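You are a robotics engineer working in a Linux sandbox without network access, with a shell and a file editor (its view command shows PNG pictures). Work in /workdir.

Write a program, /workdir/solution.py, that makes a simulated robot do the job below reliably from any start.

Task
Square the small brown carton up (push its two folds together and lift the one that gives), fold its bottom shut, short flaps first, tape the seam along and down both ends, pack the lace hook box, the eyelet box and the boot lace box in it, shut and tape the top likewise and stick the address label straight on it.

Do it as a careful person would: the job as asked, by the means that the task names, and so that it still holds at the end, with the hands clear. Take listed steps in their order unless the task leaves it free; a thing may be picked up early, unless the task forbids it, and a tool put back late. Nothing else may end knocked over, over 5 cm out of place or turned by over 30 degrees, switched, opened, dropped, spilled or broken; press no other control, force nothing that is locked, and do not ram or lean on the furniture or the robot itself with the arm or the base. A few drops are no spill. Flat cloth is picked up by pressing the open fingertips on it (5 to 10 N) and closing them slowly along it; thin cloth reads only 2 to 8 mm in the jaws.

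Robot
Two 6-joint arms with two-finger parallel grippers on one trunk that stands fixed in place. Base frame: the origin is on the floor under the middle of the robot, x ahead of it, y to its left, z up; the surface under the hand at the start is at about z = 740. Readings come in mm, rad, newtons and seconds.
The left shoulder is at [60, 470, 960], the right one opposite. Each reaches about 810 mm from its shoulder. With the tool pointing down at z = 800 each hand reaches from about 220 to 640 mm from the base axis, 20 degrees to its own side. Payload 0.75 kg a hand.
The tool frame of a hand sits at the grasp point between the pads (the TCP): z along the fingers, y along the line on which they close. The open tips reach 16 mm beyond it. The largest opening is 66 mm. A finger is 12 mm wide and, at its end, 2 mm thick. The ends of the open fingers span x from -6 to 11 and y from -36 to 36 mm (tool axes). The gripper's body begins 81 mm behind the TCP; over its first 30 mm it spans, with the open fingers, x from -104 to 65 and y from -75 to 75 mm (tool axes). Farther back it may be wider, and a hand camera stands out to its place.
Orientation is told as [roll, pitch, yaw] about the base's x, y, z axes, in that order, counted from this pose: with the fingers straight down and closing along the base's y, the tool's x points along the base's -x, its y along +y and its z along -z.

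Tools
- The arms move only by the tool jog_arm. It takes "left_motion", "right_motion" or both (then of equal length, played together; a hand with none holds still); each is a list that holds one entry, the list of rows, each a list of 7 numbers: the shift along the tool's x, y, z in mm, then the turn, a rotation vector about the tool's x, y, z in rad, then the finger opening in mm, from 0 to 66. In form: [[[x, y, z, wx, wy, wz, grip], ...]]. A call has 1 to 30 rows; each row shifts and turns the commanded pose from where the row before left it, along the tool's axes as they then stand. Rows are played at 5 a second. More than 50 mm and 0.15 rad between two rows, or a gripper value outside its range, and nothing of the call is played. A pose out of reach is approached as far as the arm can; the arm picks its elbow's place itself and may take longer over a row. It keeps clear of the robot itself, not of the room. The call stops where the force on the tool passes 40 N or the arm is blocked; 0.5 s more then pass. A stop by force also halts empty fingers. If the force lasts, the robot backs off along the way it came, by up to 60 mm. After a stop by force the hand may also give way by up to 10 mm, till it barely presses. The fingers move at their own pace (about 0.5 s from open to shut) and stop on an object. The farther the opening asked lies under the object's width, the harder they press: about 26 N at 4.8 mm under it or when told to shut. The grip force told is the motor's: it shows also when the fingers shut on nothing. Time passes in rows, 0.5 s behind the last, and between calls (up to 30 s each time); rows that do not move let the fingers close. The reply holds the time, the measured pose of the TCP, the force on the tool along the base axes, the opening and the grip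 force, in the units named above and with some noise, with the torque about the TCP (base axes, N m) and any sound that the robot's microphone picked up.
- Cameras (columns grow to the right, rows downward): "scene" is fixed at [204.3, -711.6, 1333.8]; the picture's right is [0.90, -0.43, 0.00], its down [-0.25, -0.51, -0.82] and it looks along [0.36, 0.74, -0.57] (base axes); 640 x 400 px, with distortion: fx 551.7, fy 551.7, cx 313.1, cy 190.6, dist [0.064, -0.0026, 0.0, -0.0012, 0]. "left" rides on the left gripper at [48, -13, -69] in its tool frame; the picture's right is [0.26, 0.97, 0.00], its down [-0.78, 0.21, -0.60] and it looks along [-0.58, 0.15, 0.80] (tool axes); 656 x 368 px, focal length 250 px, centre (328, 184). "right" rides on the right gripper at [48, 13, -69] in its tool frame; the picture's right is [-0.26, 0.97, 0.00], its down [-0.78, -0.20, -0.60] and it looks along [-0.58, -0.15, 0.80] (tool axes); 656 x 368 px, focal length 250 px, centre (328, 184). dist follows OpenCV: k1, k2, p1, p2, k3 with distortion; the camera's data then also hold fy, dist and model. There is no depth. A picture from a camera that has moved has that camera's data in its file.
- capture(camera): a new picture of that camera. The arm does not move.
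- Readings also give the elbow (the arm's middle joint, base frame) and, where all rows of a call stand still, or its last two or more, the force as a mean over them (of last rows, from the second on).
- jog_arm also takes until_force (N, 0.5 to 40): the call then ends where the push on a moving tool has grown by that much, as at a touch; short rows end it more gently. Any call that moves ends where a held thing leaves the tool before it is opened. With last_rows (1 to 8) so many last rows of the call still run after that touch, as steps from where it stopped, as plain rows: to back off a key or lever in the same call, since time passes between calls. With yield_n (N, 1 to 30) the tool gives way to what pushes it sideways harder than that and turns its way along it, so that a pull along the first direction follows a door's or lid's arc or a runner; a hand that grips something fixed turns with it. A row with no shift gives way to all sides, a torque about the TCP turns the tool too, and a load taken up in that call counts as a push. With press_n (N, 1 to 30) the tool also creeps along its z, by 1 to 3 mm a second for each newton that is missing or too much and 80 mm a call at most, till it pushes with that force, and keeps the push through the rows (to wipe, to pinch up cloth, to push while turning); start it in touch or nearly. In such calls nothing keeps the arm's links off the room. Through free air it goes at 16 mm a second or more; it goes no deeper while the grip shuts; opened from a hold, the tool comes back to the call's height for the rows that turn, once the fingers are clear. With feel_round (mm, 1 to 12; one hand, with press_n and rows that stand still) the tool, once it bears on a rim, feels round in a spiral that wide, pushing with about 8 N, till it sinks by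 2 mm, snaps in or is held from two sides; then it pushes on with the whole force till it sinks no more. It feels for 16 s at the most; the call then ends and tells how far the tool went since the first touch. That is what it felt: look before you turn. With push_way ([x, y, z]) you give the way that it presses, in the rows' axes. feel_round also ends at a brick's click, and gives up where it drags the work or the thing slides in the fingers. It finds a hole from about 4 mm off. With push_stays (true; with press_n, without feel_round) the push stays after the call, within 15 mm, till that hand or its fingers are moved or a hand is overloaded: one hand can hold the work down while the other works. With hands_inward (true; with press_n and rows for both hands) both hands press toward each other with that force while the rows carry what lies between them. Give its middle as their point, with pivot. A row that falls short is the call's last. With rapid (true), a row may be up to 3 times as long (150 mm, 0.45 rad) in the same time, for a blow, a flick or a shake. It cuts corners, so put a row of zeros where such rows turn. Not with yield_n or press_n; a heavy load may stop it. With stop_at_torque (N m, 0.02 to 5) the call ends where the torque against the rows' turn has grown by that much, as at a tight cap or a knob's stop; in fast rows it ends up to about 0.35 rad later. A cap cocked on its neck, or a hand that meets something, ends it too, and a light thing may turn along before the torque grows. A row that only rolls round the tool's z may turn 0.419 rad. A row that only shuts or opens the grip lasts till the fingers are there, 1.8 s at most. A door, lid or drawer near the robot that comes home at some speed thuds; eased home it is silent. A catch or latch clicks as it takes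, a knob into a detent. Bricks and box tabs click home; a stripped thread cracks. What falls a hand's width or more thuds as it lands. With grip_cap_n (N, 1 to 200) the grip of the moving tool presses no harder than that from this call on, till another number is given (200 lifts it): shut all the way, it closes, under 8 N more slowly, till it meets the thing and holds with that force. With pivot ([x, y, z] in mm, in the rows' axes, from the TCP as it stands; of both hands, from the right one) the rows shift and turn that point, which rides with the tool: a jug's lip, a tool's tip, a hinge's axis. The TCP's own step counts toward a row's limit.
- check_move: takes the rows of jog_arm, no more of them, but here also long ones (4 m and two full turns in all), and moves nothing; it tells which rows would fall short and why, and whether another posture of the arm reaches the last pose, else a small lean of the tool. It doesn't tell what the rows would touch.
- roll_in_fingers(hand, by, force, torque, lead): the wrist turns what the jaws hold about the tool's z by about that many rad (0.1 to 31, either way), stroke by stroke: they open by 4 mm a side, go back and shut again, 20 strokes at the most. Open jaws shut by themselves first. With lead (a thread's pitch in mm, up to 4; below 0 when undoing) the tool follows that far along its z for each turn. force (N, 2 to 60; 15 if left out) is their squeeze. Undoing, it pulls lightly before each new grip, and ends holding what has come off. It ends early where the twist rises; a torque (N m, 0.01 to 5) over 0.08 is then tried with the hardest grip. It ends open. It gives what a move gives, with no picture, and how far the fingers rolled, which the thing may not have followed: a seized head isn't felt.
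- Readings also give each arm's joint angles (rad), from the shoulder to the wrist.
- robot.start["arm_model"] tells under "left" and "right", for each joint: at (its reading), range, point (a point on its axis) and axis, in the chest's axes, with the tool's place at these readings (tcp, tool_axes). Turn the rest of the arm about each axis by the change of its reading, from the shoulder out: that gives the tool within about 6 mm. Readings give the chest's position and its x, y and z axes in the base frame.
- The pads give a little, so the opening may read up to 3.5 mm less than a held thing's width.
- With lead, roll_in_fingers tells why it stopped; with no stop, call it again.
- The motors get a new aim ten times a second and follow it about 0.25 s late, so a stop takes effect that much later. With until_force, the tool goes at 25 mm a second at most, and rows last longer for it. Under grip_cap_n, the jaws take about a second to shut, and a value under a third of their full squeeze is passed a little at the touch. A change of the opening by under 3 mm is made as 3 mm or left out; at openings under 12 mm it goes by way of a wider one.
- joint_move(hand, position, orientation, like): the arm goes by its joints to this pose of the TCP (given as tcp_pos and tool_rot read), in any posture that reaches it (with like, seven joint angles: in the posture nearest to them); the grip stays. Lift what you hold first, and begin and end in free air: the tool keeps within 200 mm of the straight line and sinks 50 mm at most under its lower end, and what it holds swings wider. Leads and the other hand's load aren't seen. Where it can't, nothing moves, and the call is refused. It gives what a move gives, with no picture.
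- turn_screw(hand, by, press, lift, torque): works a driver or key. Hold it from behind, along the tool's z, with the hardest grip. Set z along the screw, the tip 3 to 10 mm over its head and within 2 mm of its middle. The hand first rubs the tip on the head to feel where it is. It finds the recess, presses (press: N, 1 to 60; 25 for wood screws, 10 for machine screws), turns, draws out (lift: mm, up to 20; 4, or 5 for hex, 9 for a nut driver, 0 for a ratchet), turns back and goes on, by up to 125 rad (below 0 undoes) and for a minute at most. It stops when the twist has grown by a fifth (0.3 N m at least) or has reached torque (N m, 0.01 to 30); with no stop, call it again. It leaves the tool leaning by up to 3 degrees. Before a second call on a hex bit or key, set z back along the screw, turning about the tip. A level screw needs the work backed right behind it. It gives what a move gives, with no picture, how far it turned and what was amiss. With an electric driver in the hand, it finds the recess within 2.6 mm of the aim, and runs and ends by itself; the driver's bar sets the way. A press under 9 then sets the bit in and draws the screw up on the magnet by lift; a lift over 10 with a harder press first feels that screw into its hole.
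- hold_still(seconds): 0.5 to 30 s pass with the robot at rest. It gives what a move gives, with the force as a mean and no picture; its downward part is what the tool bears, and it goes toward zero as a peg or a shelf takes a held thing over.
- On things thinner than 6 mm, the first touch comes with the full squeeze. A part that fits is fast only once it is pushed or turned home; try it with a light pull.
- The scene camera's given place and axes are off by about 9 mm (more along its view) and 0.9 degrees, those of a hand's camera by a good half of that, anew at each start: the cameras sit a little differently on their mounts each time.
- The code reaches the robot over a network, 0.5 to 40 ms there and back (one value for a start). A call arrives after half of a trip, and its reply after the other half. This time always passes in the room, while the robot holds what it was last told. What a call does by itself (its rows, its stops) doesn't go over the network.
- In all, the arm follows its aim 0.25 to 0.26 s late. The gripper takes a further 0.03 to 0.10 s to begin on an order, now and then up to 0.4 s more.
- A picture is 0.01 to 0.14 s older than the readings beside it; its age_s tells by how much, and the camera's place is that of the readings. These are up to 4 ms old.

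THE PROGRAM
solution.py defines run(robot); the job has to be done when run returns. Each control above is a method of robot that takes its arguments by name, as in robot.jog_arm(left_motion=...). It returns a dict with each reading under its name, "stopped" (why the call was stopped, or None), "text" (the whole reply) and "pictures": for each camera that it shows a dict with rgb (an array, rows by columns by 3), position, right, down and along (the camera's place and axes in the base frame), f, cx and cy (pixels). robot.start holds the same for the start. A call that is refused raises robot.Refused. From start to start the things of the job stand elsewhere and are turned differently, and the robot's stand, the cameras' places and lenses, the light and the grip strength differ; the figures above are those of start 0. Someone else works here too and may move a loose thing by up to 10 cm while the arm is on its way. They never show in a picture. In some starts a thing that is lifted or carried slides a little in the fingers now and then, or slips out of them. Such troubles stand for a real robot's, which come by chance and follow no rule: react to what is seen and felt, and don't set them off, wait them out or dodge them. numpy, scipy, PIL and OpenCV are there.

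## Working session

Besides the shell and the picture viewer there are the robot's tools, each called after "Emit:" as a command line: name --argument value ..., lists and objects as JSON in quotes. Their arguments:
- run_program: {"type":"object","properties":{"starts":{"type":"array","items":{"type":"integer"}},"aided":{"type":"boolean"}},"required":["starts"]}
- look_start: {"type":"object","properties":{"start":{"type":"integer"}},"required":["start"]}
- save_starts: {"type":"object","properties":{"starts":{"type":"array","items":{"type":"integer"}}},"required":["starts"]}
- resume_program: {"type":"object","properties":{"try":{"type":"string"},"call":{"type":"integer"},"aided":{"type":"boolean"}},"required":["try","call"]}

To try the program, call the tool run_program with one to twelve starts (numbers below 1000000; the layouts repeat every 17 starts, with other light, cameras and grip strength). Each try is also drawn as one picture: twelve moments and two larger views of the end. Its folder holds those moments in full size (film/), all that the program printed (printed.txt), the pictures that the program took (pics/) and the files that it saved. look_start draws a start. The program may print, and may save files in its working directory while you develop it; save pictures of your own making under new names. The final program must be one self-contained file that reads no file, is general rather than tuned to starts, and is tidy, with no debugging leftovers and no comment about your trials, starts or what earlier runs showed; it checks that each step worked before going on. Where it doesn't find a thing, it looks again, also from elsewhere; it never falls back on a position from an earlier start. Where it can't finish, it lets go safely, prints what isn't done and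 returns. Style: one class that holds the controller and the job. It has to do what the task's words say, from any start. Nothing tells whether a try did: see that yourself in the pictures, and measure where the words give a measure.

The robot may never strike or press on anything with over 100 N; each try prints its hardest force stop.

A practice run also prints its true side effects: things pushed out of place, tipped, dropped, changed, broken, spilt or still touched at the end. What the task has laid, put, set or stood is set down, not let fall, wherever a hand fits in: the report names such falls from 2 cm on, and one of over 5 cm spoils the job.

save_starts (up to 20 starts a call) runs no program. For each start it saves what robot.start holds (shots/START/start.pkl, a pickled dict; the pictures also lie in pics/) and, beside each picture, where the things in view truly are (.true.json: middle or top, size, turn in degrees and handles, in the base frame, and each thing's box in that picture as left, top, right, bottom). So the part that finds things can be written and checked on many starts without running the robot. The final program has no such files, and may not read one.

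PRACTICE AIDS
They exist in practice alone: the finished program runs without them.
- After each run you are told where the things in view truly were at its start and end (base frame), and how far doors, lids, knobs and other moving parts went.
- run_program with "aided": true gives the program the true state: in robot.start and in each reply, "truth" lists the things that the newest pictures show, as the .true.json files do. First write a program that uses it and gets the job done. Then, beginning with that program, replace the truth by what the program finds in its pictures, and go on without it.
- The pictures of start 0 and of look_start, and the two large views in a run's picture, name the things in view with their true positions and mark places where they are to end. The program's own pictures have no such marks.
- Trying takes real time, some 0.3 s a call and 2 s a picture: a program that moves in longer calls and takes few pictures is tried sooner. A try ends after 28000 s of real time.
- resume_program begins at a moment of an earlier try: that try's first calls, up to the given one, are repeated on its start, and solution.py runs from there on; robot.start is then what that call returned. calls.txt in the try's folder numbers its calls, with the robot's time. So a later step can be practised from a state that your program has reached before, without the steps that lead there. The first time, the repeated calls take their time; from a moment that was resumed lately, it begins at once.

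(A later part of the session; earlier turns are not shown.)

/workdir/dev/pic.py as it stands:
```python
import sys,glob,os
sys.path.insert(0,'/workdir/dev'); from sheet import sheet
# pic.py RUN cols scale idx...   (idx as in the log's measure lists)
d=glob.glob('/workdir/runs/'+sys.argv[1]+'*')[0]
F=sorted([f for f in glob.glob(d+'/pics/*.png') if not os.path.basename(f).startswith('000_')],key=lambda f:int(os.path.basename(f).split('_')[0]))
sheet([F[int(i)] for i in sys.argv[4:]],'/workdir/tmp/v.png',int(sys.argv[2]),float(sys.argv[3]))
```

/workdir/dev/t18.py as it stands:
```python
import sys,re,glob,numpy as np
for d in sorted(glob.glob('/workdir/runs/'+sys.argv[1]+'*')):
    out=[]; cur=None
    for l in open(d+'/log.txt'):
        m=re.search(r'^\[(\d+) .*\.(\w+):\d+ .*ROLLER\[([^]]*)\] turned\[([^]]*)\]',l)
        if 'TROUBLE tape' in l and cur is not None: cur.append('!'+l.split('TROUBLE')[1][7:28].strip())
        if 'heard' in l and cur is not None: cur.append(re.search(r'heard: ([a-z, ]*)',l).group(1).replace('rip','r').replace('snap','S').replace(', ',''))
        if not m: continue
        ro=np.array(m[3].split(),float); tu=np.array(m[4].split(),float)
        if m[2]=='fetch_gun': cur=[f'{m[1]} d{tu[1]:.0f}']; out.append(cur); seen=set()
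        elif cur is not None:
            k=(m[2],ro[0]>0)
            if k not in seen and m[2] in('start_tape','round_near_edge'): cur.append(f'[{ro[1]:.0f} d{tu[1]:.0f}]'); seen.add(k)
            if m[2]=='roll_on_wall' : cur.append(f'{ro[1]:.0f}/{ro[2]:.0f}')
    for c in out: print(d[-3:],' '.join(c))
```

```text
truly, at the start (base frame, mm): small brown carton middle [396.0, -182.0, 742.0], turned -97.0 degrees; lace hook box middle [296.0, 14.0, 766.0], turned 83.0 degrees; small brown carton inside top [352.0, -177.0, 813.0], turned -97.0 degrees; eyelet box middle [308.0, 100.0, 765.0], turned 83.0 degrees; boot lace box middle [318.0, 183.0, 764.0], turned 83.0 degrees; address label middle [464.0, 111.0, 815.0], turned -105.0 degrees; small brown carton back wall middle [379.0, -321.0, 751.0], turned to 178.0 degrees (shut 90.0, open 0.0); small brown carton back top flap middle [465.0, -331.0, 751.0], turned to 0.0 degrees (shut 90.0, open 0.0); small brown carton right wall middle [376.0, -351.0, 744.0], turned to 2.0 degrees (shut 90.0, open 0.0); small brown carton right top flap middle [457.0, -361.0, 744.0], turned to -0.0 degrees (shut 90.0, open 0.0); small brown carton back bottom flap middle [293.0, -311.0, 751.0], turned to 0.0 degrees (shut 90.0, open 0.0); small brown carton right bottom flap middle [294.0, -341.0, 744.0], turned to -0.0 degrees (shut 90.0, open 0.0); small brown carton front top flap middle [482.0, -192.0, 742.0], turned to 0.0 degrees (shut 90.0, open 0.0); small brown carton left wall middle [399.0, -152.0, 748.0], turned to 2.0 degrees (shut 90.0, open 0.0); small brown carton left top flap middle [481.0, -162.0, 748.0], turned to 0.0 degrees (shut 90.0, open 0.0); goods board middle [307.0, 98.0, 744.0], turned 83.0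 degrees
truly, at the end (base frame, mm): small brown carton middle [310.0, -128.0, 792.0], turned 51.0 degrees; address label middle [464.0, 111.0, 815.0], turned -105.0 degrees; edge fence middle [493.0, 552.0, 769.0], turned -180.0 degrees; striker plate middle [493.0, 614.0, 765.0], turned -180.0 degrees; plate board middle [493.0, 618.0, 750.0], turned -90.0 degrees
truly, parts that move: small brown carton back wall turns from 90 (shut) to 0 (open) degrees: 178 at the start, 45 to 178 on the way, 92.8 at the end; small brown carton back top flap turns from 90 (shut) to 0 (open) degrees: 0 at the start, -1.8 to 90.7 on the way, 90.3 at the end; small brown carton right wall turns from 90 (shut) to 0 (open) degrees: 2 at the start, 2 to 135 on the way, 87.2 at the end; small brown carton right top flap turns from 90 (shut) to 0 (open) degrees: -0 at the start, -0 to 146.5 on the way, 90.5 at the end; small brown carton back bottom flap turns from 90 (shut) to 0 (open) degrees: 0 at the start, -17.1 to 90.5 on the way, 90 at the end; small brown carton right bottom flap turns from 90 (shut) to 0 (open) degrees: -0 at the start, -0 to 150.5 on the way, 89.7 at the end; small brown carton front top flap turns from 90 (shut) to 0 (open) degrees: 0 at the start, -0.2 to 90.4 on the way, 90.4 at the end; small brown carton left wall turns from 90 (shut) to 0 (open) degrees: 2 at the start, 2 to 135 on the way, 87.2 at the end
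Trouble in tape2: the move was stopped (stopped in row 6 (right hand): the held thing left the tool; the commanded pose is now the measured one).
Trouble in tape2: the long flaps are not held shut.
Trouble in tape2: the long flaps are not held shut.
Trouble in tape2: the tape did not stick.

start 159: the program ran to its end; ended at 1560 s after 763 calls; force stops 0; side effects: none; picture: runs/095_start159/film.png
truly, at the start (base frame, mm): small brown carton middle [361.0, -193.0, 742.0], turned -65.0 degrees; lace hook box middle [379.0, 367.0, 766.0], turned -85.0 degrees; small brown carton inside top [320.0, -212.0, 813.0], turned -65.0 degrees; eyelet box middle [386.0, 280.0, 765.0], turned -85.0 degrees; boot lace box middle [393.0, 196.0, 764.0], turned -85.0 degrees; address label middle [534.0, 168.0, 815.0], turned -88.0 degrees; small brown carton left wall middle [348.0, -166.0, 748.0], turned to 2.0 degrees (shut 90.0, open 0.0); small brown carton left bottom flap middle [273.0, -201.0, 748.0], turned to 0.0 degrees (shut 90.0, open 0.0); small brown carton left top flap middle [423.0, -131.0, 748.0], turned to 0.0 degrees (shut 90.0, open 0.0); small brown carton front bottom flap middle [282.0, -230.0, 742.0], turned to 0.0 degrees (shut 90.0, open 0.0); small brown carton front top flap middle [439.0, -157.0, 742.0], turned to 0.0 degrees (shut 90.0, open 0.0); goods board middle [386.0, 282.0, 744.0], turned -85.0 degrees; label feeder middle [560.0, 169.0, 777.0], turned -88.0 degrees; small brown carton back wall middle [419.0, -320.0, 751.0], turned to 178.0 degrees (shut 90.0, open 0.0); small brown carton back bottom flap middle [341.0, -357.0, 751.0], turned to 0.0 degrees (shut 90.0, open 0.0); small brown carton back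 top flap middle [498.0, -284.0, 751.0], turned to 0.0 degrees (shut 90.0, open 0.0)
truly, at the end (base frame, mm): small brown carton middle [304.0, -155.0, 792.0], turned 49.0 degrees; address label middle [357.0, -196.0, 845.0], turned 140.0 degrees; orange t-shirt middle [456.0, -848.0, 784.0], its own corners (two of the hem, then the upper outer ends) [[550.0, -839.0, 744.0], [446.0, -867.0, 742.0], [537.0, -719.0, 752.0], [525.0, -907.0, 741.0]], the middle of its top edge [346.0, -815.0, 744.0], 12% lying open; edge fence middle [543.0, 602.0, 769.0], turned -180.0 degrees; goods board middle [386.0, 282.0, 744.0], turned -85.0 degrees; striker plate middle [543.0, 664.0, 765.0], turned -180.0 degrees; red tape gun middle [485.0, -537.0, 769.0], turned -34.0 degrees
truly, parts that move: small brown carton left wall turns from 90 (shut) to 0 (open) degrees: 2 at the start, 2 to 135 on the way, 87.2 at the end; small brown carton left bottom flap turns from 90 (shut) to 0 (open) degrees: 0 at the start, 0 to 150.1 on the way, 89.7 at the end; small brown carton left top flap turns from 90 (shut) to 0 (open) degrees: 0 at the start, 0 to 153 on the way, 92.7 at the end; small brown carton front bottom flap turns from 90 (shut) to 0 (open) degrees: 0 at the start, 0 to 90.4 on the way, 90 at the end; small brown carton front top flap turns from 90 (shut) to 0 (open) degrees: 0 at the start, -0.8 to 90.4 on the way, 90.4 at the end; small brown carton back wall turns from 90 (shut) to 0 (open) degrees: 178 at the start, 45 to 178 on the way, 92.8 at the end; small brown carton back bottom flap turns from 90 (shut) to 0 (open) degrees: 0 at the start, -19.6 to 90.4 on the way, 90 at the end; small brown carton back top flap turns from 90 (shut) to 0 (open) degrees: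 0 at the start, -2.1 to 90.4 on the way, 90.2 at the end
Trouble in square: the move was stopped (out of reach).

start 160: the program ran to its end; ended at 1375 s after 637 calls; force stops 0; side effects: none; picture: runs/095_start160/film.png
truly, at the start (base frame, mm): small brown carton middle [440.0, -61.0, 742.0], turned -93.0 degrees; lace hook box middle [322.0, 318.0, 766.0], turned -87.0 degrees; small brown carton inside top [395.0, -58.0, 813.0], turned -93.0 degrees; eyelet box middle [327.0, 231.0, 765.0], turned -87.0 degrees; boot lace box middle [331.0, 147.0, 764.0], turned -87.0 degrees; address label middle [522.0, 281.0, 815.0], turned -90.0 degrees; small brown carton left bottom flap middle [359.0, -26.0, 748.0], turned to 0.0 degrees (shut 90.0, open 0.0); small brown carton front bottom flap middle [353.0, -56.0, 742.0], turned to 0.0 degrees (shut 90.0, open 0.0); goods board middle [327.0, 233.0, 744.0], turned -87.0 degrees; small brown carton back bottom flap middle [346.0, -196.0, 751.0], turned to 0.0 degrees (shut 90.0, open 0.0); label feeder middle [548.0, 282.0, 777.0], turned -90.0 degrees; small brown carton left wall middle [441.0, -31.0, 748.0], turned to 2.0 degrees (shut 90.0, open 0.0); small brown carton back wall middle [432.0, -200.0, 751.0], turned to 178.0 degrees (shut 90.0, open 0.0); small brown carton left top flap middle [524.0, -35.0, 748.0], turned to 0.0 degrees (shut 90.0, open 0.0); small brown carton front top flap middle [526.0, -65.0, 742.0], turned to 0.0 degrees (shut 90.0, open 0.0); small brown carton back top flap middle [518.0, -205.0, 751.0], turned to 0.0 degrees (shut 90.0, open 0.0)
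truly, at the end (base frame, mm): small brown carton middle [277.0, -111.0, 861.0], turned -130.0 degrees; lace hook box middle [322.0, 318.0, 766.0], turned -87.0 degrees; small brown carton inside top [332.0, -157.0, 906.0], turned -130.0 degrees; eyelet box middle [327.0, 231.0, 765.0], turned -87.0 degrees; boot lace box middle [331.0, 147.0, 764.0], turned -87.0 degrees; address label middle [522.0, 281.0, 815.0], turned -90.0 degrees; small brown carton right bottom flap middle [288.0, -210.0, 908.0], turned to 90.9 degrees (shut 90.0, open 0.0); small brown carton back bottom flap middle [356.0, -184.0, 912.0], turned to 90.2 degrees (shut 90.0, open 0.0); small brown carton right wall middle [264.0, -237.0, 861.0], turned to 87.7 degrees (shut 90.0, open 0.0); red tape gun middle [494.0, -421.0, 769.0], turned 17.0 degrees; small brown carton front bottom flap middle [304.0, -134.0, 912.0], turned to 90.4 degrees (shut 90.0, open 0.0); small brown carton left bottom flap middle [372.0, -107.0, 907.0], turned to 91.3 degrees (shut 90.0, open 0.0); label feeder middle [548.0, 282.0, 777.0], turned -90.0 degrees; small brown carton right top flap middle [264.0, -237.0, 779.0], turned to 0.0 degrees (shut 90.0, open 0.0); goods board middle [327.0, 233.0, 744.0], turned -87.0 degrees
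truly, parts that move: small brown carton left bottom flap turns from 90 (shut) to 0 (open) degrees: 0 at the start, 0 to 150 on the way, 91.3 at the end; small brown carton front bottom flap turns from 90 (shut) to 0 (open) degrees: 0 at the start, 0 to 90.4 on the way, 90.4 at the end; small brown carton back bottom flap turns from 90 (shut) to 0 (open) degrees: 0 at the start, -17.3 to 90.5 on the way, 90.2 at the end; small brown carton left wall turns from 90 (shut) to 0 (open) degrees: 2 at the start, 2 to 135 on the way, 87.7 at the end; small brown carton back wall turns from 90 (shut) to 0 (open) degrees: 178 at the start, 45 to 178 on the way, 92.3 at the end; small brown carton left top flap turns from 90 (shut) to 0 (open) degrees: 0 at the start, 0 to 0 on the way, -0 at the end; small brown carton front top flap turns from 90 (shut) to 0 (open) degrees: 0 at the start, -2.2 to 3.3 on the way, 2 at the end; small brown carton back top flap turns from 90 (shut) to 0 (open) degrees: 0 at the start, -1.1 to 4.3 on the way, 1.8 at the end
Trouble in tape1: the roller did not get onto the top.
Trouble in tape1: the tape does not run along the seam and down both ends in one piece.
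Trouble in turn: there is no free place for the carton.
Trouble in turn: there is no free place for the carton.
Trouble in turn: the move was stopped (out of reach).
Trouble in turn: the move was stopped (out of reach).

start 161: the program ran to its end; ended at 1487 s after 727 calls; force stops 0; side effects: none; picture: runs/095_start161/film.png
truly, at the start (base frame, mm): lace hook box middle [332.0, 330.0, 766.0], turned -94.0 degrees; small brown carton inside top [350.0, -105.0, 813.0], turned -88.0 degrees; eyelet box middle [327.0, 243.0, 765.0], turned -94.0 degrees; boot lace box middle [322.0, 160.0, 764.0], turned -94.0 degrees; address label middle [477.0, 167.0, 815.0], turned -108.0 degrees; label feeder middle [502.0, 159.0, 777.0], turned -108.0 degrees; goods board middle [327.0, 245.0, 744.0], turned -94.0 degrees; small brown carton left bottom flap middle [311.0, -77.0, 748.0], turned to 0.0 degrees (shut 90.0, open 0.0); small brown carton front bottom flap middle [308.0, -107.0, 742.0], turned to 0.0 degrees (shut 90.0, open 0.0); small brown carton left wall middle [394.0, -74.0, 748.0], turned to 2.0 degrees (shut 90.0, open 0.0); small brown carton back bottom flap middle [313.0, -247.0, 751.0], turned to 0.0 degrees (shut 90.0, open 0.0); small brown carton left top flap middle [476.0, -71.0, 748.0], turned to 0.0 degrees (shut 90.0, open 0.0); small brown carton back wall middle [399.0, -244.0, 751.0], turned to 178.0 degrees (shut 90.0, open 0.0); polishing cloth middle [721.0, 238.0, 761.0], its own corners [[674.0, 194.0, 745.0], [721.0, 148.0, 745.0], [779.0, 283.0, 745.0], [659.0, 252.0, 752.0]], 22% lying open; small brown carton front top flap middle [481.0, -101.0, 742.0], turned to 0.0 degrees (shut 90.0, open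 0.0); small brown carton right bottom flap middle [318.0, -277.0, 744.0], turned to -0.0 degrees (shut 90.0, open 0.0)
truly, at the end (base frame, mm): small brown carton middle [313.0, -161.0, 792.0], turned 50.0 degrees; address label middle [370.0, -198.0, 845.0], turned 141.0 degrees; orange t-shirt middle [456.0, -848.0, 784.0], its own corners (two of the hem, then the upper outer ends) [[550.0, -839.0, 744.0], [446.0, -867.0, 742.0], [537.0, -719.0, 752.0], [525.0, -907.0, 741.0]], the middle of its top edge [346.0, -815.0, 744.0], 12% lying open; edge fence middle [543.0, 602.0, 769.0], turned -180.0 degrees; striker plate middle [543.0, 664.0, 765.0], turned -180.0 degrees; goods board middle [327.0, 245.0, 744.0], turned -94.0 degrees
truly, parts that move: small brown carton left bottom flap turns from 90 (shut) to 0 (open) degrees: 0 at the start, 0 to 152.7 on the way, 89.7 at the end; small brown carton front bottom flap turns from 90 (shut) to 0 (open) degrees: 0 at the start, 0 to 90.4 on the way, 90 at the end; small brown carton left wall turns from 90 (shut) to 0 (open) degrees: 2 at the start, 2 to 135 on the way, 87.2 at the end; small brown carton back bottom flap turns from 90 (shut) to 0 (open) degrees: 0 at the start, -19.9 to 90.4 on the way, 90 at the end; small brown carton left top flap turns from 90 (shut) to 0 (open) degrees: 0 at the start, 0 to 153.9 on the way, 93.3 at the end; small brown carton back wall turns from 90 (shut) to 0 (open) degrees: 178 at the start, 45 to 178 on the way, 92.8 at the end; small brown carton front top flap turns from 90 (shut) to 0 (open) degrees: 0 at the start, -2.1 to 90.4 on the way, 90.4 at the end; small brown carton right bottom flap turns from 90 (shut) to 0 (open) degrees: -0 at the start, -0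 to 153.2 on the way, 89.7 at the end

start 162: the program ran to its end; ended at 1426 s after 746 calls; force stops 0; side effects: none; picture: runs/095_start162/film.png
truly, at the start (base frame, mm): small brown carton middle [448.0, -231.0, 742.0], turned -125.0 degrees; lace hook box middle [329.0, 137.0, 766.0], turned 91.0 degrees; small brown carton inside top [411.0, -205.0, 813.0], turned -125.0 degrees; eyelet box middle [327.0, 224.0, 765.0], turned 91.0 degrees; boot lace box middle [324.0, 308.0, 764.0], turned 91.0 degrees; address label middle [521.0, 169.0, 815.0], turned -110.0 degrees; small brown carton left bottom flap middle [397.0, -159.0, 748.0], turned to 0.0 degrees (shut 90.0, open 0.0); small brown carton front bottom flap middle [377.0, -182.0, 742.0], turned to 0.0 degrees (shut 90.0, open 0.0); small brown carton back bottom flap middle [297.0, -296.0, 751.0], turned to 0.0 degrees (shut 90.0, open 0.0); small brown carton left wall middle [465.0, -206.0, 748.0], turned to 2.0 degrees (shut 90.0, open 0.0); small brown carton back wall middle [368.0, -346.0, 751.0], turned to 178.0 degrees (shut 90.0, open 0.0); goods board middle [327.0, 222.0, 744.0], turned 91.0 degrees; small brown carton right bottom flap middle [283.0, -323.0, 744.0], turned to -0.0 degrees (shut 90.0, open 0.0); small brown carton right wall middle [350.0, -371.0, 744.0], turned to 2.0 degrees (shut 90.0, open 0.0); small brown carton left top flap middle [533.0, -253.0, 748.0], turned to 0.0 degrees (shut 90.0, open 0.0); small brown carton front top flap middle [518.0, -280.0, 742.0], turned to 0.0 degrees (shut 90.0, open 0.0)
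truly, at the end (base frame, mm): small brown carton middle [322.0, -140.0, 792.0], turned 50.0 degrees; address label middle [373.0, -178.0, 845.0], turned 140.0 degrees; small brown carton left top flap middle [336.0, -235.0, 837.0], turned to 92.7 degrees (shut 90.0, open 0.0); small brown carton back top flap middle [408.0, -206.0, 843.0], turned to 90.2 degrees (shut 90.0, open 0.0); small brown carton left wall middle [314.0, -263.0, 792.0], turned to 88.2 degrees (shut 90.0, open 0.0); edge fence middle [543.0, 552.0, 769.0], turned -180.0 degrees; red tape gun middle [522.0, -578.0, 769.0], turned -29.0 degrees; small brown carton back wall middle [435.0, -229.0, 792.0], turned to 91.8 degrees (shut 90.0, open 0.0); small brown carton front top flap middle [350.0, -163.0, 843.0], turned to 90.5 degrees (shut 90.0, open 0.0); striker plate middle [543.0, 614.0, 765.0], turned -180.0 degrees; plate board middle [543.0, 618.0, 750.0], turned -90.0 degrees; goods board middle [327.0, 222.0, 744.0], turned 91.0 degrees
truly, parts that move: small brown carton left bottom flap turns from 90 (shut) to 0 (open) degrees: 0 at the start, 0 to 151.1 on the way, 89.7 at the end; small brown carton front bottom flap turns from 90 (shut) to 0 (open) degrees: 0 at the start, 0 to 90.6 on the way, 90 at the end; small brown carton back bottom flap turns from 90 (shut) to 0 (open) degrees: 0 at the start, -8.2 to 90.7 on the way, 90 at the end; small brown carton left wall turns from 90 (shut) to 0 (open) degrees: 2 at the start, 2 to 135 on the way, 88.2 at the end; small brown carton back wall turns from 90 (shut) to 0 (open) degrees: 178 at the start, 45 to 178 on the way, 91.8 at the end; small brown carton right bottom flap turns from 90 (shut) to 0 (open) degrees: -0 at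 the start, -0 to 156.8 on the way, 89.7 at the end; small brown carton right wall turns from 90 (shut) to 0 (open) degrees: 2 at the start, 2 to 135 on the way, 88.2 at the end; small brown carton left top flap turns from 90 (shut) to 0 (open) degrees: 0 at the start, 0 to 155.9 on the way, 92.7 at the end

start 163: the program ran to its end; ended at 1875 s after 907 calls; force stops 2, the hardest at 46 N; side effects: none; picture: runs/095_start163/film.png
truly, at the start (base frame, mm): small brown carton middle [380.0, -164.0, 742.0], turned -114.0 degrees; lace hook box middle [329.0, 197.0, 766.0], turned -91.0 degrees; small brown carton inside top [340.0, -146.0, 813.0], turned -114.0 degrees; eyelet box middle [328.0, 110.0, 765.0], turned -91.0 degrees; boot lace box middle [327.0, 26.0, 764.0], turned -91.0 degrees; address label middle [464.0, 196.0, 815.0], turned -79.0 degrees; goods board middle [328.0, 112.0, 744.0], turned -91.0 degrees; small brown carton left wall middle [393.0, -137.0, 748.0], turned to 2.0 degrees (shut 90.0, open 0.0); small brown carton left bottom flap middle [317.0, -103.0, 748.0], turned to 0.0 degrees (shut 90.0, open 0.0); small brown carton left top flap middle [468.0, -170.0, 748.0], turned to 0.0 degrees (shut 90.0, open 0.0); small brown carton front bottom flap middle [302.0, -129.0, 742.0], turned to 0.0 degrees (shut 90.0, open 0.0); small brown carton front top flap middle [459.0, -199.0, 742.0], turned to 0.0 degrees (shut 90.0, open 0.0); label feeder middle [490.0, 201.0, 777.0], turned -79.0 degrees; small brown carton back wall middle [324.0, -292.0, 751.0], turned to 178.0 degrees (shut 90.0, open 0.0); small brown carton back bottom flap middle [245.0, -257.0, 751.0], turned to 0.0 degrees (shut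 90.0, open 0.0); small brown carton back top flap middle [403.0, -327.0, 751.0], turned to 0.0 degrees (shut 90.0, open 0.0)
truly, at the end (base frame, mm): small brown carton middle [310.0, -156.0, 792.0], turned 48.0 degrees; address label middle [358.0, -195.0, 845.0], turned 138.0 degrees; orange t-shirt middle [407.0, -847.0, 784.0], its own corners (two of the hem, then the upper outer ends) [[501.0, -839.0, 744.0], [396.0, -867.0, 742.0], [487.0, -718.0, 752.0], [476.0, -907.0, 741.0]], the middle of its top edge [296.0, -815.0, 744.0], 12% lying open; edge fence middle [493.0, 602.0, 769.0], turned -180.0 degrees; striker plate middle [493.0, 664.0, 765.0], turned -180.0 degrees; plate board middle [493.0, 668.0, 750.0], turned -90.0 degrees; label feeder middle [490.0, 201.0, 777.0], turned -79.0 degrees
truly, parts that move: small brown carton left wall turns from 90 (shut) to 0 (open) degrees: 2 at the start, 2 to 135 on the way, 87.3 at the end; small brown carton left bottom flap turns from 90 (shut) to 0 (open) degrees: 0 at the start, 0 to 152.3 on the way, 89.7 at the end; small brown carton left top flap turns from 90 (shut) to 0 (open) degrees: 0 at the start, 0 to 158.3 on the way, 91.1 at the end; small brown carton front bottom flap turns from 90 (shut) to 0 (open) degrees: 0 at the start, 0 to 90.5 on the way, 90 at the end; small brown carton front top flap turns from 90 (shut) to 0 (open) degrees: 0 at the start, 0 to 90.5 on the way, 90.4 at the end; small brown carton back wall turns from 90 (shut) to 0 (open) degrees: 178 at the start, 45 to 178 on the way, 92.7 at the end; small brown carton back bottom flap turns from 90 (shut) to 0 (open) degrees: 0 at the start, -19.3 to 90.5 on the way, 90 at the end; small brown carton back top flap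 turns from 90 (shut) to 0 (open) degrees: 0 at the start, -2 to 90.4 on the way, 90.2 at the end
Trouble in square: the move was stopped (stopped in row 5 (right hand): the force on the tool passed its limit at 46 N (the readings are from after the stop); the commanded pose is now the measured one).
Trouble in tape1: the tape does not run along the seam and down both ends in one piece.
Trouble in pack0: the move was stopped (stopped in row 3 (right hand): the force on the tool passed its limit at 40 N (the readings are from after the stop); the commanded pose is now the measured one).

start 164: the program ran to its end; ended at 1735 s after 809 calls; force stops 0; side effects: none; picture: runs/095_start164/film.png
truly, at the start (base frame, mm): small brown carton middle [418.0, -100.0, 742.0], turned -90.0 degrees; lace hook box middle [369.0, 117.0, 766.0], turned 87.0 degrees; small brown carton inside top [373.0, -100.0, 813.0], turned -90.0 degrees; eyelet box middle [374.0, 204.0, 765.0], turned 86.0 degrees; boot lace box middle [379.0, 288.0, 764.0], turned 86.0 degrees; address label middle [522.0, 220.0, 815.0], turned -90.0 degrees; small brown carton left bottom flap middle [336.0, -70.0, 748.0], turned to 0.0 degrees (shut 90.0, open 0.0); small brown carton front bottom flap middle [332.0, -100.0, 742.0], turned to 0.0 degrees (shut 90.0, open 0.0); small brown carton back bottom flap middle [332.0, -240.0, 751.0], turned to 0.0 degrees (shut 90.0, open 0.0); small brown carton left wall middle [418.0, -70.0, 748.0], turned to 2.0 degrees (shut 90.0, open 0.0); small brown carton back wall middle [418.0, -240.0, 751.0], turned to 178.0 degrees (shut 90.0, open 0.0); small brown carton right bottom flap middle [336.0, -270.0, 744.0], turned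 to -0.0 degrees (shut 90.0, open 0.0); goods board middle [374.0, 202.0, 744.0], turned 87.0 degrees; small brown carton right wall middle [418.0, -270.0, 744.0], turned to 2.0 degrees (shut 90.0, open 0.0); small brown carton left top flap middle [500.0, -70.0, 748.0], turned to 0.0 degrees (shut 90.0, open 0.0); small brown carton front top flap middle [504.0, -100.0, 742.0], turned to 0.0 degrees (shut 90.0, open 0.0)
truly, at the end (base frame, mm): small brown carton middle [308.0, -160.0, 792.0], turned 50.0 degrees; address label middle [359.0, -197.0, 845.0], turned 142.0 degrees; orange t-shirt middle [456.0, -798.0, 784.0], its own corners (two of the hem, then the upper outer ends) [[550.0, -789.0, 744.0], [446.0, -817.0, 742.0], [537.0, -669.0, 752.0], [525.0, -857.0, 741.0]], the middle of its top edge [346.0, -765.0, 744.0], 12% lying open; edge fence middle [543.0, 652.0, 769.0], turned -180.0 degrees
truly, parts that move: small brown carton left bottom flap turns from 90 (shut) to 0 (open) degrees: 0 at the start, 0 to 153.1 on the way, 89.7 at the end; small brown carton front bottom flap turns from 90 (shut) to 0 (open) degrees: 0 at the start, 0 to 90.5 on the way, 90 at the end; small brown carton back bottom flap turns from 90 (shut) to 0 (open) degrees: 0 at the start, -18.6 to 90.4 on the way, 90 at the end; small brown carton left wall turns from 90 (shut) to 0 (open) degrees: 2 at the start, 2 to 135 on the way, 87.6 at the end; small brown carton back wall turns from 90 (shut) to 0 (open) degrees: 178 at the start, 45 to 178 on the way, 92.4 at the end; small brown carton right bottom flap turns from 90 (shut) to 0 (open) degrees: -0 at the start, -0 to 153 on the way, 89.7 at the end; small brown carton right wall turns from 90 (shut) to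 0 (open) degrees: 2 at the start, 2 to 135 on the way, 87.6 at the end; small brown carton left top flap turns from 90 (shut) to 0 (open) degrees: 0 at the start, 0 to 142.7 on the way, 90 at the end
Trouble in tape1: the move was stopped (out of reach).
Trouble in turn: there is no free place for the carton.

start 165: the program ran to its end; ended at 1228 s after 574 calls; force stops 0; side effects: hook box was dropped, not set down; picture: runs/095_start165/film.png
truly, at the start (base frame, mm): small brown carton middle [468.0, -200.0, 742.0], turned -90.0 degrees; lace hook box middle [393.0, 220.0, 766.0], turned -90.0 degrees; small brown carton inside top [423.0, -200.0, 813.0], turned -90.0 degrees; eyelet box middle [393.0, 133.0, 765.0], turned -90.0 degrees; boot lace box middle [393.0, 49.0, 764.0], turned -90.0 degrees; address label middle [572.0, 120.0, 815.0], turned -90.0 degrees; small brown carton left bottom flap middle [386.0, -170.0, 748.0], turned to 0.0 degrees (shut 90.0, open 0.0); small brown carton front bottom flap middle [382.0, -200.0, 742.0], turned to 0.0 degrees (shut 90.0, open 0.0); small brown carton left wall middle [468.0, -170.0, 748.0], turned to 2.0 degrees (shut 90.0, open 0.0); small brown carton back bottom flap middle [382.0, -340.0, 751.0], turned to 0.0 degrees (shut 90.0, open 0.0); small brown carton back wall middle [468.0, -340.0, 751.0], turned to 178.0 degrees (shut 90.0, open 0.0); small brown carton left top flap middle [550.0, -170.0, 748.0], turned to 0.0 degrees (shut 90.0, open 0.0); small brown carton front top flap middle [554.0, -200.0, 742.0], turned to 0.0 degrees (shut 90.0, open 0.0); small brown carton right wall middle [468.0, -370.0, 744.0], turned to 2.0 degrees (shut 90.0, open 0.0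); small brown carton back top flap middle [554.0, -340.0, 751.0], turned to 0.0 degrees (shut 90.0, open 0.0); goods board middle [393.0, 135.0, 744.0], turned -90.0 degrees
truly, at the end (base frame, mm): small brown carton middle [297.0, -134.0, 792.0], turned 53.0 degrees; lace hook box middle [181.0, 46.0, 63.0], turned -169.0 degrees; small brown carton inside top [354.0, -178.0, 748.0], turned 53.0 degrees; eyelet box middle [393.0, 133.0, 765.0], turned -90.0 degrees; boot lace box middle [393.0, 49.0, 764.0], turned -90.0 degrees; address label middle [572.0, 120.0, 815.0], turned -90.0 degrees; edge fence middle [593.0, 552.0, 769.0], turned -180.0 degrees; striker plate middle [593.0, 614.0, 765.0], turned -180.0 degrees
truly, parts that move: small brown carton left bottom flap turns from 90 (shut) to 0 (open) degrees: 0 at the start, 0 to 154.4 on the way, 91.1 at the end; small brown carton front bottom flap turns from 90 (shut) to 0 (open) degrees: 0 at the start, 0 to 90.4 on the way, 90.3 at the end; small brown carton left wall turns from 90 (shut) to 0 (open) degrees: 2 at the start, 2 to 135 on the way, 87.2 at the end; small brown carton back bottom flap turns from 90 (shut) to 0 (open) degrees: 0 at the start, -7.6 to 90.6 on the way, 90.1 at the end; small brown carton back wall turns from 90 (shut) to 0 (open) degrees: 178 at the start, 45 to 178 on the way, 92.8 at the end; small brown carton left top flap turns from 90 (shut) to 0 (open) degrees: 0 at the start, 0 to 0 on the way, -0 at the end; small brown carton front top flap turns from 90 (shut) to 0 (open) degrees: 0 at the start, -1.3 to 1.7 on the way, 0.5 at the end; small brown carton right wall turns from 90 (shut) to 0 (open) degrees: 2 at the start, 2 to 135 on the way, 87.2 at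 the end
Trouble in pack0: the lace hook box was not found.
Trouble in pack0: the lace hook box was not found.
Trouble in pack0: there is no room for the right hand.
Trouble in pack0: there is no place to pass the lace hook box on.

start 168: the program ran to its end; ended at 1733 s after 824 calls; force stops 0; side effects: none; picture: runs/095_start168/film.png
truly, at the start (base frame, mm): small brown carton middle [452.0, -219.0, 742.0], turned -62.0 degrees; lace hook box middle [380.0, 314.0, 766.0], turned -87.0 degrees; small brown carton inside top [413.0, -239.0, 813.0], turned -62.0 degrees; eyelet box middle [385.0, 228.0, 765.0], turned -87.0 degrees; boot lace box middle [389.0, 144.0, 764.0], turned -87.0 degrees; address label middle [533.0, 73.0, 815.0], turned -79.0 degrees; goods board middle [384.0, 230.0, 744.0], turned -87.0 degrees; small brown carton left bottom flap middle [365.0, -230.0, 748.0], turned to 0.0 degrees (shut 90.0, open 0.0); small brown carton left wall middle [438.0, -192.0, 748.0], turned to 2.0 degrees (shut 90.0, open 0.0); label feeder middle [558.0, 77.0, 777.0], turned -79.0 degrees; small brown carton front bottom flap middle [376.0, -258.0, 742.0], turned to 0.0 degrees (shut 90.0, open 0.0); small brown carton left top flap middle [511.0, -154.0, 748.0], turned to 0.0 degrees (shut 90.0, open 0.0); small brown carton front top flap middle [529.0, -179.0, 742.0], turned to 0.0 degrees (shut 90.0, open 0.0); small brown carton back bottom flap middle [440.0, -383.0, 751.0], turned to 0.0 degrees (shut 90.0, open 0.0); small brown carton back wall middle [517.0, -343.0, 751.0], turned to 178.0 degrees (shut 90.0, open 0.0); small brown carton back top flap middle [593.0, -303.0, 751.0], turned to 0.0 degrees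 (shut 90.0, open 0.0)
truly, at the end (base frame, mm): small brown carton middle [305.0, -149.0, 792.0], turned 51.0 degrees; address label middle [367.0, -189.0, 845.0], turned -39.0 degrees; edge fence middle [543.0, 552.0, 769.0], turned -180.0 degrees; striker plate middle [543.0, 614.0, 765.0], turned -180.0 degrees; orange t-shirt middle [457.0, -897.0, 784.0], its own corners (two of the hem, then the upper outer ends) [[551.0, -889.0, 744.0], [446.0, -917.0, 742.0], [537.0, -768.0, 752.0], [526.0, -957.0, 741.0]], the middle of its top edge [346.0, -865.0, 744.0], 12% lying open; plate board middle [543.0, 618.0, 750.0], turned -90.0 degrees; goods board middle [384.0, 229.0, 744.0], turned -87.0 degrees
truly, parts that move: small brown carton left bottom flap turns from 90 (shut) to 0 (open) degrees: 0 at the start, 0 to 148 on the way, 89.7 at the end; small brown carton left wall turns from 90 (shut) to 0 (open) degrees: 2 at the start, 2 to 134.7 on the way, 87.3 at the end; small brown carton front bottom flap turns from 90 (shut) to 0 (open) degrees: 0 at the start, 0 to 90.4 on the way, 90 at the end; small brown carton left top flap turns from 90 (shut) to 0 (open) degrees: 0 at the start, 0 to 151.1 on the way, 91.4 at the end; small brown carton front top flap turns from 90 (shut) to 0 (open) degrees: 0 at the start, -1.9 to 90.4 on the way, 90.4 at the end; small brown carton back bottom flap turns from 90 (shut) to 0 (open) degrees: 0 at the start, -16.1 to 90.5 on the way, 90 at the end; small brown carton back wall turns from 90 (shut) to 0 (open) degrees: 178 at the start, 45.3 to 178 on the way, 92.7 at the end; small brown carton back top flap turns from 90 (shut) to 0 (open) degrees: 0 at the start, -2.2 to 90.4 on the way, 90.2 at the end
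Trouble in turn: there is no free place for the carton.
Trouble in pack2: the boot lace box does not stay in its place.
```

```bash
cd /workdir; grep -h "TROUBLE" /dev/null; for d in runs/095_*; do echo ${d#*start}; grep TROUBLE $d/log.txt | cut -c1-210 | sed 's/; the commanded pose is now the measured one//'; done; python3 dev/t18.py 095
```

```text
153
[346 782s] TROUBLE tape1 the tape did not stick @shut_and_tape>start_tape>touch_wall>roll_on_wall
[472 1024s] TROUBLE turn there is no free place for the carton @turn_over>free_spot
[707 1514s] TROUBLE crease2 the fingers missed the short flap @crease_short_flaps>crease_short_flap
[776 1683s] TROUBLE tape2 there is no room for the left hand @shut_and_tape>shut_long_flaps>face_flaps>prepare
[800 1734s] TROUBLE tape2 there is no room for the left hand @shut_and_tape>shut_long_flaps>face_flaps>prepare
[824 1785s] TROUBLE tape2 there is no room for the left hand @shut_and_tape>shut_long_flaps>face_flaps>prepare
[848 1836s] TROUBLE tape2 there is no room for the left hand @shut_and_tape>shut_long_flaps>face_flaps>prepare
154
[325 708s] TROUBLE tape1 the tape did not stick @shut_and_tape>finish_tape>roll_on_wall
[402 851s] TROUBLE tape1 the left arm cannot reach its place @shut_and_tape>finish_tape>move
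[444 929s] TROUBLE turn there is no free place for the carton @turn_over>free_spot
155
[688 1429s] TROUBLE tape2 the tape does not run along the seam and down both ends in one piece @shut_and_tape
157
[652 1353s] TROUBLE tape2 the move was stopped (stopped in row 6 (right hand): the held thing left the tool) @shut_and_tape>return_gun
[693 1440s] TROUBLE tape2 the long flaps are not held shut @shut_and_tape>shut_long_flaps
[732 1531s] TROUBLE tape2 the long flaps are not held shut @shut_and_tape>shut_long_flaps
[819 1716s] TROUBLE tape2 the tape did not stick @shut_and_tape>start_tape>touch_wall>roll_on_wall
159
[95 240s] TROUBLE square the move was stopped (out of reach) @square_up>open_carton>move
160
[322 679s] TROUBLE tape1 the roller did not get onto the top @shut_and_tape>start_tape
[443 889s] TROUBLE tape1 the tape does not run along the seam and down both ends in one piece @shut_and_tape
[553 1084s] TROUBLE turn there is no free place for the carton @turn_over>free_spot
[572 1150s] TROUBLE turn there is no free place for the carton @turn_over>free_spot
[594 1256s] TROUBLE turn the move was stopped (out of reach) @turn_over>move
[617 1336s] TROUBLE turn the move was stopped (out of reach) @turn_over>move
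161
162
163
[88 228s] TROUBLE square the move was stopped (stopped in row 5 (right hand): the force on the tool passed its limit at 46 N (the readings are from after the stop)) @
[369 836s] TROUBLE tape1 the tape does not run along the seam and down both ends in one piece @shut_and_tape
[571 1217s] TROUBLE pack0 the move was stopped (stopped in row 3 (right hand): the force on the tool passed its limit at 40 N (the readings are from after the stop)) 
164
[348 822s] TROUBLE tape1 the move was stopped (out of reach) @shut_and_tape>return_gun>move
[377 885s] TROUBLE turn there is no free place for the carton @turn_over>free_spot
165
[448 946s] TROUBLE pack0 the lace hook box was not found @pack>pick>reach_for>refresh>find
[503 1065s] TROUBLE pack0 the lace hook box was not found @pack>pick>reach_for>refresh>find
[532 1136s] TROUBLE pack0 there is no room for the right hand @pack>pick>reach_for>prepare
[555 1189s] TROUBLE pack0 there is no place to pass the lace hook box on @pack>pass_on>passing_place
168
[350 778s] TROUBLE turn there is no free place for the carton @turn_over>free_spot
[564 1218s] TROUBLE pack2 the boot lace box does not stay in its place @pack>pick>reach_for
153 327 d-0 [-44 d-10] -41/-45 -41/-42 -42/-42 -40/-44 -20/-45 -8/-50 -21/-49 -34/-48 -18/-45 -50/-41 -20/-49 9/-49 -20/-50 -8/-48 -20/-49 -34/-43 !the tape did not stic
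153 410 d0 [2 d1] 2/-53 4/-47 r -2/-47 r -6/-17 r rr rr rr r [3 d1] 6/-18 r 5/-19 r 6/-47 S !there is no room for !there is no room for !there is no room for !there is no room for
154 264 d-1 [-5 d-1] -9/-48 -9/-45 -9/-45 -9/-45 -11/-44 -9/-44 -9/-49 6/-49 r 2/-50 r -6/-20 r r r rr r [-11 d-6] -1/-28 -4/-31 r -6/-31 S -14/-56 -11/-56 -12/-57 -9/-73 5/-72 5/-61 7/-73 -19/-76 -25/-62 -21/-75 -37/-75 -43/-62 -38/-76 22/-76 21/-66 23/-75 -7/-74 -7/-65 -5/-74 8/-68 12/-66 12/-77 -14/-77 -14/-64 !the tape did not stic
154 390 d0 [-1 d1] -2/-47 r -3/-45 r -2/-12 r !the left arm cannot r S
154 746 d1 [4 d2] 8/-45 r 5/-44 r 2/-9 r rr rr rr r [-7 d-0] -10/-16 -11/-18 -9/-16 r -9/-18 r -15/-45 S
155 291 d1 [10 d2] 9/-44 r 8/-40 r 3/-11 r rrr r rr r [5 d1] 6/-20 5/-20 r 7/-20 r 4/-48 S
155 638 d2 [8 d2] r 13/-50 SrSrr 15/-18 r rr r rr rr [6 d2] 11/-30 r 9/-30 rSr 4/-61 S !the tape does not run
155 745 d0 [-2 d0] r -0/-43 r -1/-10 r rrr r rr r [-8 d-0] -8/-19 -12/-21 r -10/-20 r -14/-49 rS
157 280 d-0 [-7 d-0] r -6/-45 r r -10/-12 r rrr r rr r [-4 d-1] -7/-17 -6/-16 -4/-17 r -5/-15 r -11/-48 S
157 592 d1 [30 d7] 27/-49 26/-46 25/-46 25/-46 27/-46 26/-47 28/-52 41/-52 42/-50 42/-55 15/-51 19/-54 18/-59 2/-55 r 5/-56 Sr 10/-26 r rr rr rr r [11 d12] 17/-31 17/-33 18/-31 17/-33 17/-33 18/-33 21/-45 36/-46 32/-37 34/-45 8/-46 Sr 9/-35 rSr -0/-67 S !the move was stopped !the long flaps are no !the long flaps are no
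157 786 d-40 [-16 d-49] -18/218 -19/222 -18/214 -19/214 -20/220 -21/219 -18/202 -4/198 -7/214 -5/220 -31/227 -33/218 -31/222 -48/204 -50/220 -48/222 13/220 10/218 12/221 -18/226 -20/222 -17/222 -2/198 -8/218 -5/198 -28/202 -33/219 !the tape did not stic
159 303 d1 [3 d1] r 3/-48 r -7/-14 r rrr r rr r [6 d-0] 4/-12 6/-11 r 6/-11 r 4/-40 rS
159 636 d1 [2 d1] r 3/-44 rr 3/-12 r rrr r rr r [2 d-0] 0/-18 1/-18 r 0/-18 r -2/-46 S
160 278 d1 [-44 d-12] -47/-42 -50/-40 -48/-41 -48/-40 -48/-41 -46/-43 -36/-67 -12/-52 r -9/-44 1/-32 6/-15 17/-15 20/-23 21/-15 -8/-15 -8/-22 -6/-15 -24/-17 -24/-23 -22/-16 37/-12 38/-23 39/-16 8/-17 r 10/-24 r !the roller did not ge S
160 390 d1 [9 d2] r 10/-42 r -9/-10 Sr rrr r rr r [7 d-0] 9/-23 10/-22 r 10/-23 r 8/-53 S !the tape does not run
160 495 d3 [4 d1] r 4/-40 r -4/-8 r rrr r rr r [10 d0] 10/-30 r 9/-28 r 11/-55 S
161 258 d1 [7 d1] r 10/-51 r 1/-18 r rr rr r rr [6 d0] r 8/-30 r 12/-52 S
161 598 d2 [9 d2] r 14/-40 r 12/-8 r rrr rr r r [9 d1] 9/-12 r 9/-15 r 8/-45 S
162 267 d1 [2 d1] 4/-49 r 3/-43 r 2/-15 r rr rr rr r [3 d0] 4/-27 2/-26 r 2/-26 r 1/-56 S
162 613 d-1 [-8 d-1] r -4/-48 r -4/-13 r rr rr r rr [-9 d-2] -9/-27 -13/-27 r -11/-25 -15/-56 -15/-57 -15/-57 -16/-76 0/-76 Sr -4/-58 S
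163 318 d-0 [-5 d-1] r -8/-50 r -5/-18 Sr rr rr r rr [-4 d-3] -5/-29 r -3/-31 r -9/-60 S !the tape does not run
163 421 d2 [6 d1] r 7/-51 r -2/-18 r rr rr rr r [11 d-0] 11/-22 r 11/-23 r 9/-52 S
163 781 d-1 [-7 d-1] r -6/-47 r -2/-14 r rr rr r rr [-5 d-2] -7/-25 r -8/-23 r -16/-56 SrS
164 290 d-0 [-8 d-1] -3/-48 -3/-44 -3/-44 -3/-44 -4/-45 r -6/-47 r -6/-20 r rr r rr rr [-3 d-1] -5/-20 -5/-21 r -0/-22 r -4/-52 S !the move was stopped
164 679 d2 [10 d3] r 11/-43 r 12/-8 r rrr r rr r [7 d1] 8/-16 r 6/-15 r 4/-47 S
165 285 d2 [6 d2] r 10/-43 r -0/-15 r rr r rr r [13 d1] r 13/-19 r 12/-47 S thud
168 280 d1 [5 d2] r 7/-52 r 9/-18 r rr r rr rr [14 d2] 20/-34 21/-35 21/-35 23/-32 22/-29 25/-24 27/-44 40/-42 41/-23 37/-44 16/-44 r 13/-24 r r 11/-48 S
168 684 d3 [16 d4] 16/-36 r 14/-36 17/1 18/4 23/7 17/-2 31/-2 30/4 30/-4 4/-2 r 3/-2 r rr rr r rr r [-4 d2] -2/-30 r -4/-31 rSr -4/-60 S
```

```bash
cd /workdir && grep -n "thud" runs/095_start165/log.txt | cut -c1-200; grep -n "lace hook\|=====" runs/095_start165/log.txt | cut -c1-200 | head -40
```

```text
292:[414 888s]   !! jog_arm ['heard: thud'] [  2.5 -10.4  -5.2] [ 3.2 -1.8  1.5]
1:[0 0s] ===== survey
6:[74 194s]   measure lace hook box [27, 28, 26] from [390. 220.   0. 749.] to [395.1 218.1  -0.3 749. ] sup 0.46 sh 1.00 TRUE [393.0, 220.0, 766.0] -90.0 tilt 0
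13:[75 196s] ===== room
15:[76 198s] ===== square
56:[127 316s] ===== stand
80:[157 371s] ===== short
92:[178 426s] ===== crease1
126:[223 548s] ===== shift1
148:[250 592s] ===== tape1
234:[341 757s] ===== turn
254:[367 814s] ===== shift2
275:[393 856s] ===== pack0
278:[399 869s]   measure lace hook box [72] from [395.1 218.1  -0.3 749. ] to [394.4 219.8   0.4 749. ] sup 0.93 sh 0.99 TRUE [393.0, 220.0, 766.0] -90.0 tilt 0
296:[419 900s]   measure lace hook box [73] from [260. -20. -30. 740.] to [211.8 -92.2 -46.1 740. ] sup 0.04 sh 0.99 TRUE [181.0, 46.0, 63.0] -169.0 tilt 0
297:[419 900s]   measure lace hook box [73] from [225. -80. -90. 740.] to [ 219.7 -105.1 -108.   740. ] sup 0.05 sh 0.99 TRUE [181.0, 46.0, 63.0] -169.0 tilt 0
298:[424 913s]   measure lace hook box [74, 75] from [625. 255.  50. 740.] to [685.  267.7  50.  740. ] sup 0.00 sh 0.77 TRUE [181.0, 46.0, 63.0] -169.0 tilt 0
299:[432 923s]   measure lace hook box [76, 77, 78, 79] from [295. 315.  20. 740.] to [379. 366.  52. 740.] sup 0.00 sh 1.00 TRUE [181.0, 46.0, 63.0] -169.0 tilt 0
300:[440 934s]   measure lace hook box [80, 81, 82, 83] from [250. 280.  50. 740.] to [190. 262.  64. 740.] sup 0.00 sh 0.95 TRUE [181.0, 46.0, 63.0] -169.0 tilt 0
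301:[448 946s] TROUBLE pack0 the lace hook box was not found @pack>pick>reach_for>refresh>find
307:[467 991s] ===== pack0
310:[474 1010s]   measure lace hook box [93] from [260. -20. -30. 740.] to [220.3 -97.7  19.9 740. ] sup 0.03 sh 0.97 TRUE [181.0, 46.0, 63.0] -169.0 tilt 0
311:[474 1010s]   measure lace hook box [93] from [225. -80. -90. 740.] to [ 219.4 -101.2 -108.3  740. ] sup 0.05 sh 1.00 TRUE [181.0, 46.0, 63.0] -169.0 tilt 0
312:[479 1022s]   measure lace hook box [94, 95] from [660. 245.  30. 740.] to [693.  290.6  28.7 740. ] sup 0.08 sh 0.64 TRUE [181.0, 46.0, 63.0] -169.0 tilt 0
313:[487 1039s]   measure lace hook box [96, 97, 98, 99] from [640. 125. -10. 740.] to [580.  105.6  16.  740. ] sup 0.00 sh 0.94 TRUE [181.0, 46.0, 63.0] -169.0 tilt 0
314:[495 1056s]   measure lace hook box [100, 101, 102, 103] from [ 245. -375.  -80.  740.] to [ 246.4 -375.   -80.   740. ] sup 0.00 sh 1.00 TRUE [181.0, 46.0, 63.0] -169.0 tilt 0
315:[503 1065s] TROUBLE pack0 the lace hook box was not found @pack>pick>reach_for>refresh>find
321:[522 1109s] ===== pack0
324:[528 1127s]   measure lace hook box [113] from [260. -20. -30. 740.] to [219.6 -96.6  30.4 740. ] sup 0.02 sh 0.98 TRUE [181.0, 46.0, 63.0] -169.0 tilt 0
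325:[528 1127s]   measure lace hook box [113] from [225. -95.  50. 740.] to [ 222.7 -102.3   68.7  740. ] sup 0.04 sh 0.99 TRUE [181.0, 46.0, 63.0] -169.0 tilt 0
326:[532 1136s]   measure lace hook box [114, 115] from [ 685. -355.   40.  740.] to [ 818.3 -366.1   51.6  740. ] sup 0.24 sh 0.99 TRUE [181.0, 46.0, 63.0] -169.0 tilt 0
335:[551 1178s] ===== pack0
337:[555 1189s] TROUBLE pack0 there is no place to pass the lace hook box on @pack>pass_on>passing_place
```

```bash
cd /workdir && sed -n 277,296p runs/095_start165/log.txt | cut -c1-220; sed -n 405,420p runs/095_start165/calls.txt | tr '\n' ';'; python3 dev/pic.py 095_start165 2 0.8 72 73
```

```text
[397 866s]   choose left (0, 70, 0, 2) room 13 [ 46.  10. 118. -23.  40.  62.] 0.0s
[399 869s]   measure lace hook box [72] from [395.1 218.1  -0.3 749. ] to [394.4 219.8   0.4 749. ] sup 0.93 sh 0.99 TRUE [393.0, 220.0, 766.0] -90.0 tilt 0
[400 870s]    .pick:1720  L tip[398.1 220.1 790.1] m[0.7 0.2 0.1] F[-8 6 3] 
[401 872s]    .pick:1722  L tip[398.9 221.1 763.1] m[1.5 1.3 -1.9] F[1 -1 4] 
[402 872s]    .settle:494  L tip[395.6 220.5 761.9] m[-1.8 0.6 -3.1] F[6 -5 -6] 
[403 873s]    .settle:494  L tip[395.7 220.1 763 ] m[-1.7 0.2 -2 ] F[-0 0 -7] 
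[404 874s]    .settle:494  L tip[397.5 218.9 765.1] m[0.1 -0.9 0.1] F[0 0 -8] 
[405 876s]    .fingers:509  L tip[398.8 219.4 766.3] m[1.3 -0.5 1.3] F[1 0 -2] w49.5 g33.0 
[406 878s]    .pick:1727  L tip[396 217.6 834.3] m[-1.4 -2.2 -0.7] F[ 0 -1 -11] w49.5 g33.0 
[408 881s]    .set_down:498  L tip[260.8 -21.1 773 ] m[-1.8 0.4 -3 ] F[1 -2 2] w49.5 g32.5 
[409 882s]    .settle:494  L tip[261.9 -20.1 771.6] m[-0.7 1.4 -4.4] F[1 -6 -7] w49.5 g33.2 
[410 883s]    .settle:494  L tip[263.3 -19.5 773.3] m[0.7 2 -2.7] F[-0 -1 -10] w49.5 g32.7 
[411 883s]    .settle:494  L tip[264.4 -22 777 ] m[1.8 -0.5 1 ] F[ 1  0 -10] w49.5 g33.6 
[412 885s]    .set_down:501  L tip[264.6 -25.8 773.8] m[2 -4.3 5.8] F[-0 2 3] w49.5 g32.9 
[413 885s]    .set_down:503  L tip[263.3 -23.2 773.1] m[0.7 -1.7 2.1] F[0 0 -7] w49.5 g32.4 
[414 888s]   !! jog_arm ['heard: thud'] [  2.5 -10.4  -5.2] [ 3.2 -1.8  1.5]
[414 888s]    .fingers:509  L tip[263.8 -23.5 773.8] m[1.2 -2  2.8] F[ 2 -10 -5] 
[415 889s]    .lay_down:1761  L tip[263.9 -24.5 867.9] m[1.3 -3  6.9] F[-0 -1 -6] 
[416 893s]   choose right (0, 66, 20, -4) room 18 [ 77.  38.  74. -24.  77. 114.] 0.0s
[419 900s]   measure lace hook box [73] from [260. -20. -30. 740.] to [211.8 -92.2 -46.1 740. ] sup 0.04 sh 0.99 TRUE [181.0, 46.0, 63.0] -169.0 tilt 0
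405 876.1 s jog_arm;406 877.7 s jog_arm;407 879.9 s jog_arm;408 881.2 s jog_arm;409 882.0 s jog_arm;410 882.7 s jog_arm;411 883.4 s jog_arm;412 884.6 s jog_arm;413 885.3 s jog_arm;414 887.5 s jog_arm;415 888.8 s jog_arm;416 892.8 s jog_arm;417 899.7 s jog_arm;418 900.4 s jog_arm;419 900.5 s capture;420 907.7 s jog_arm;
```

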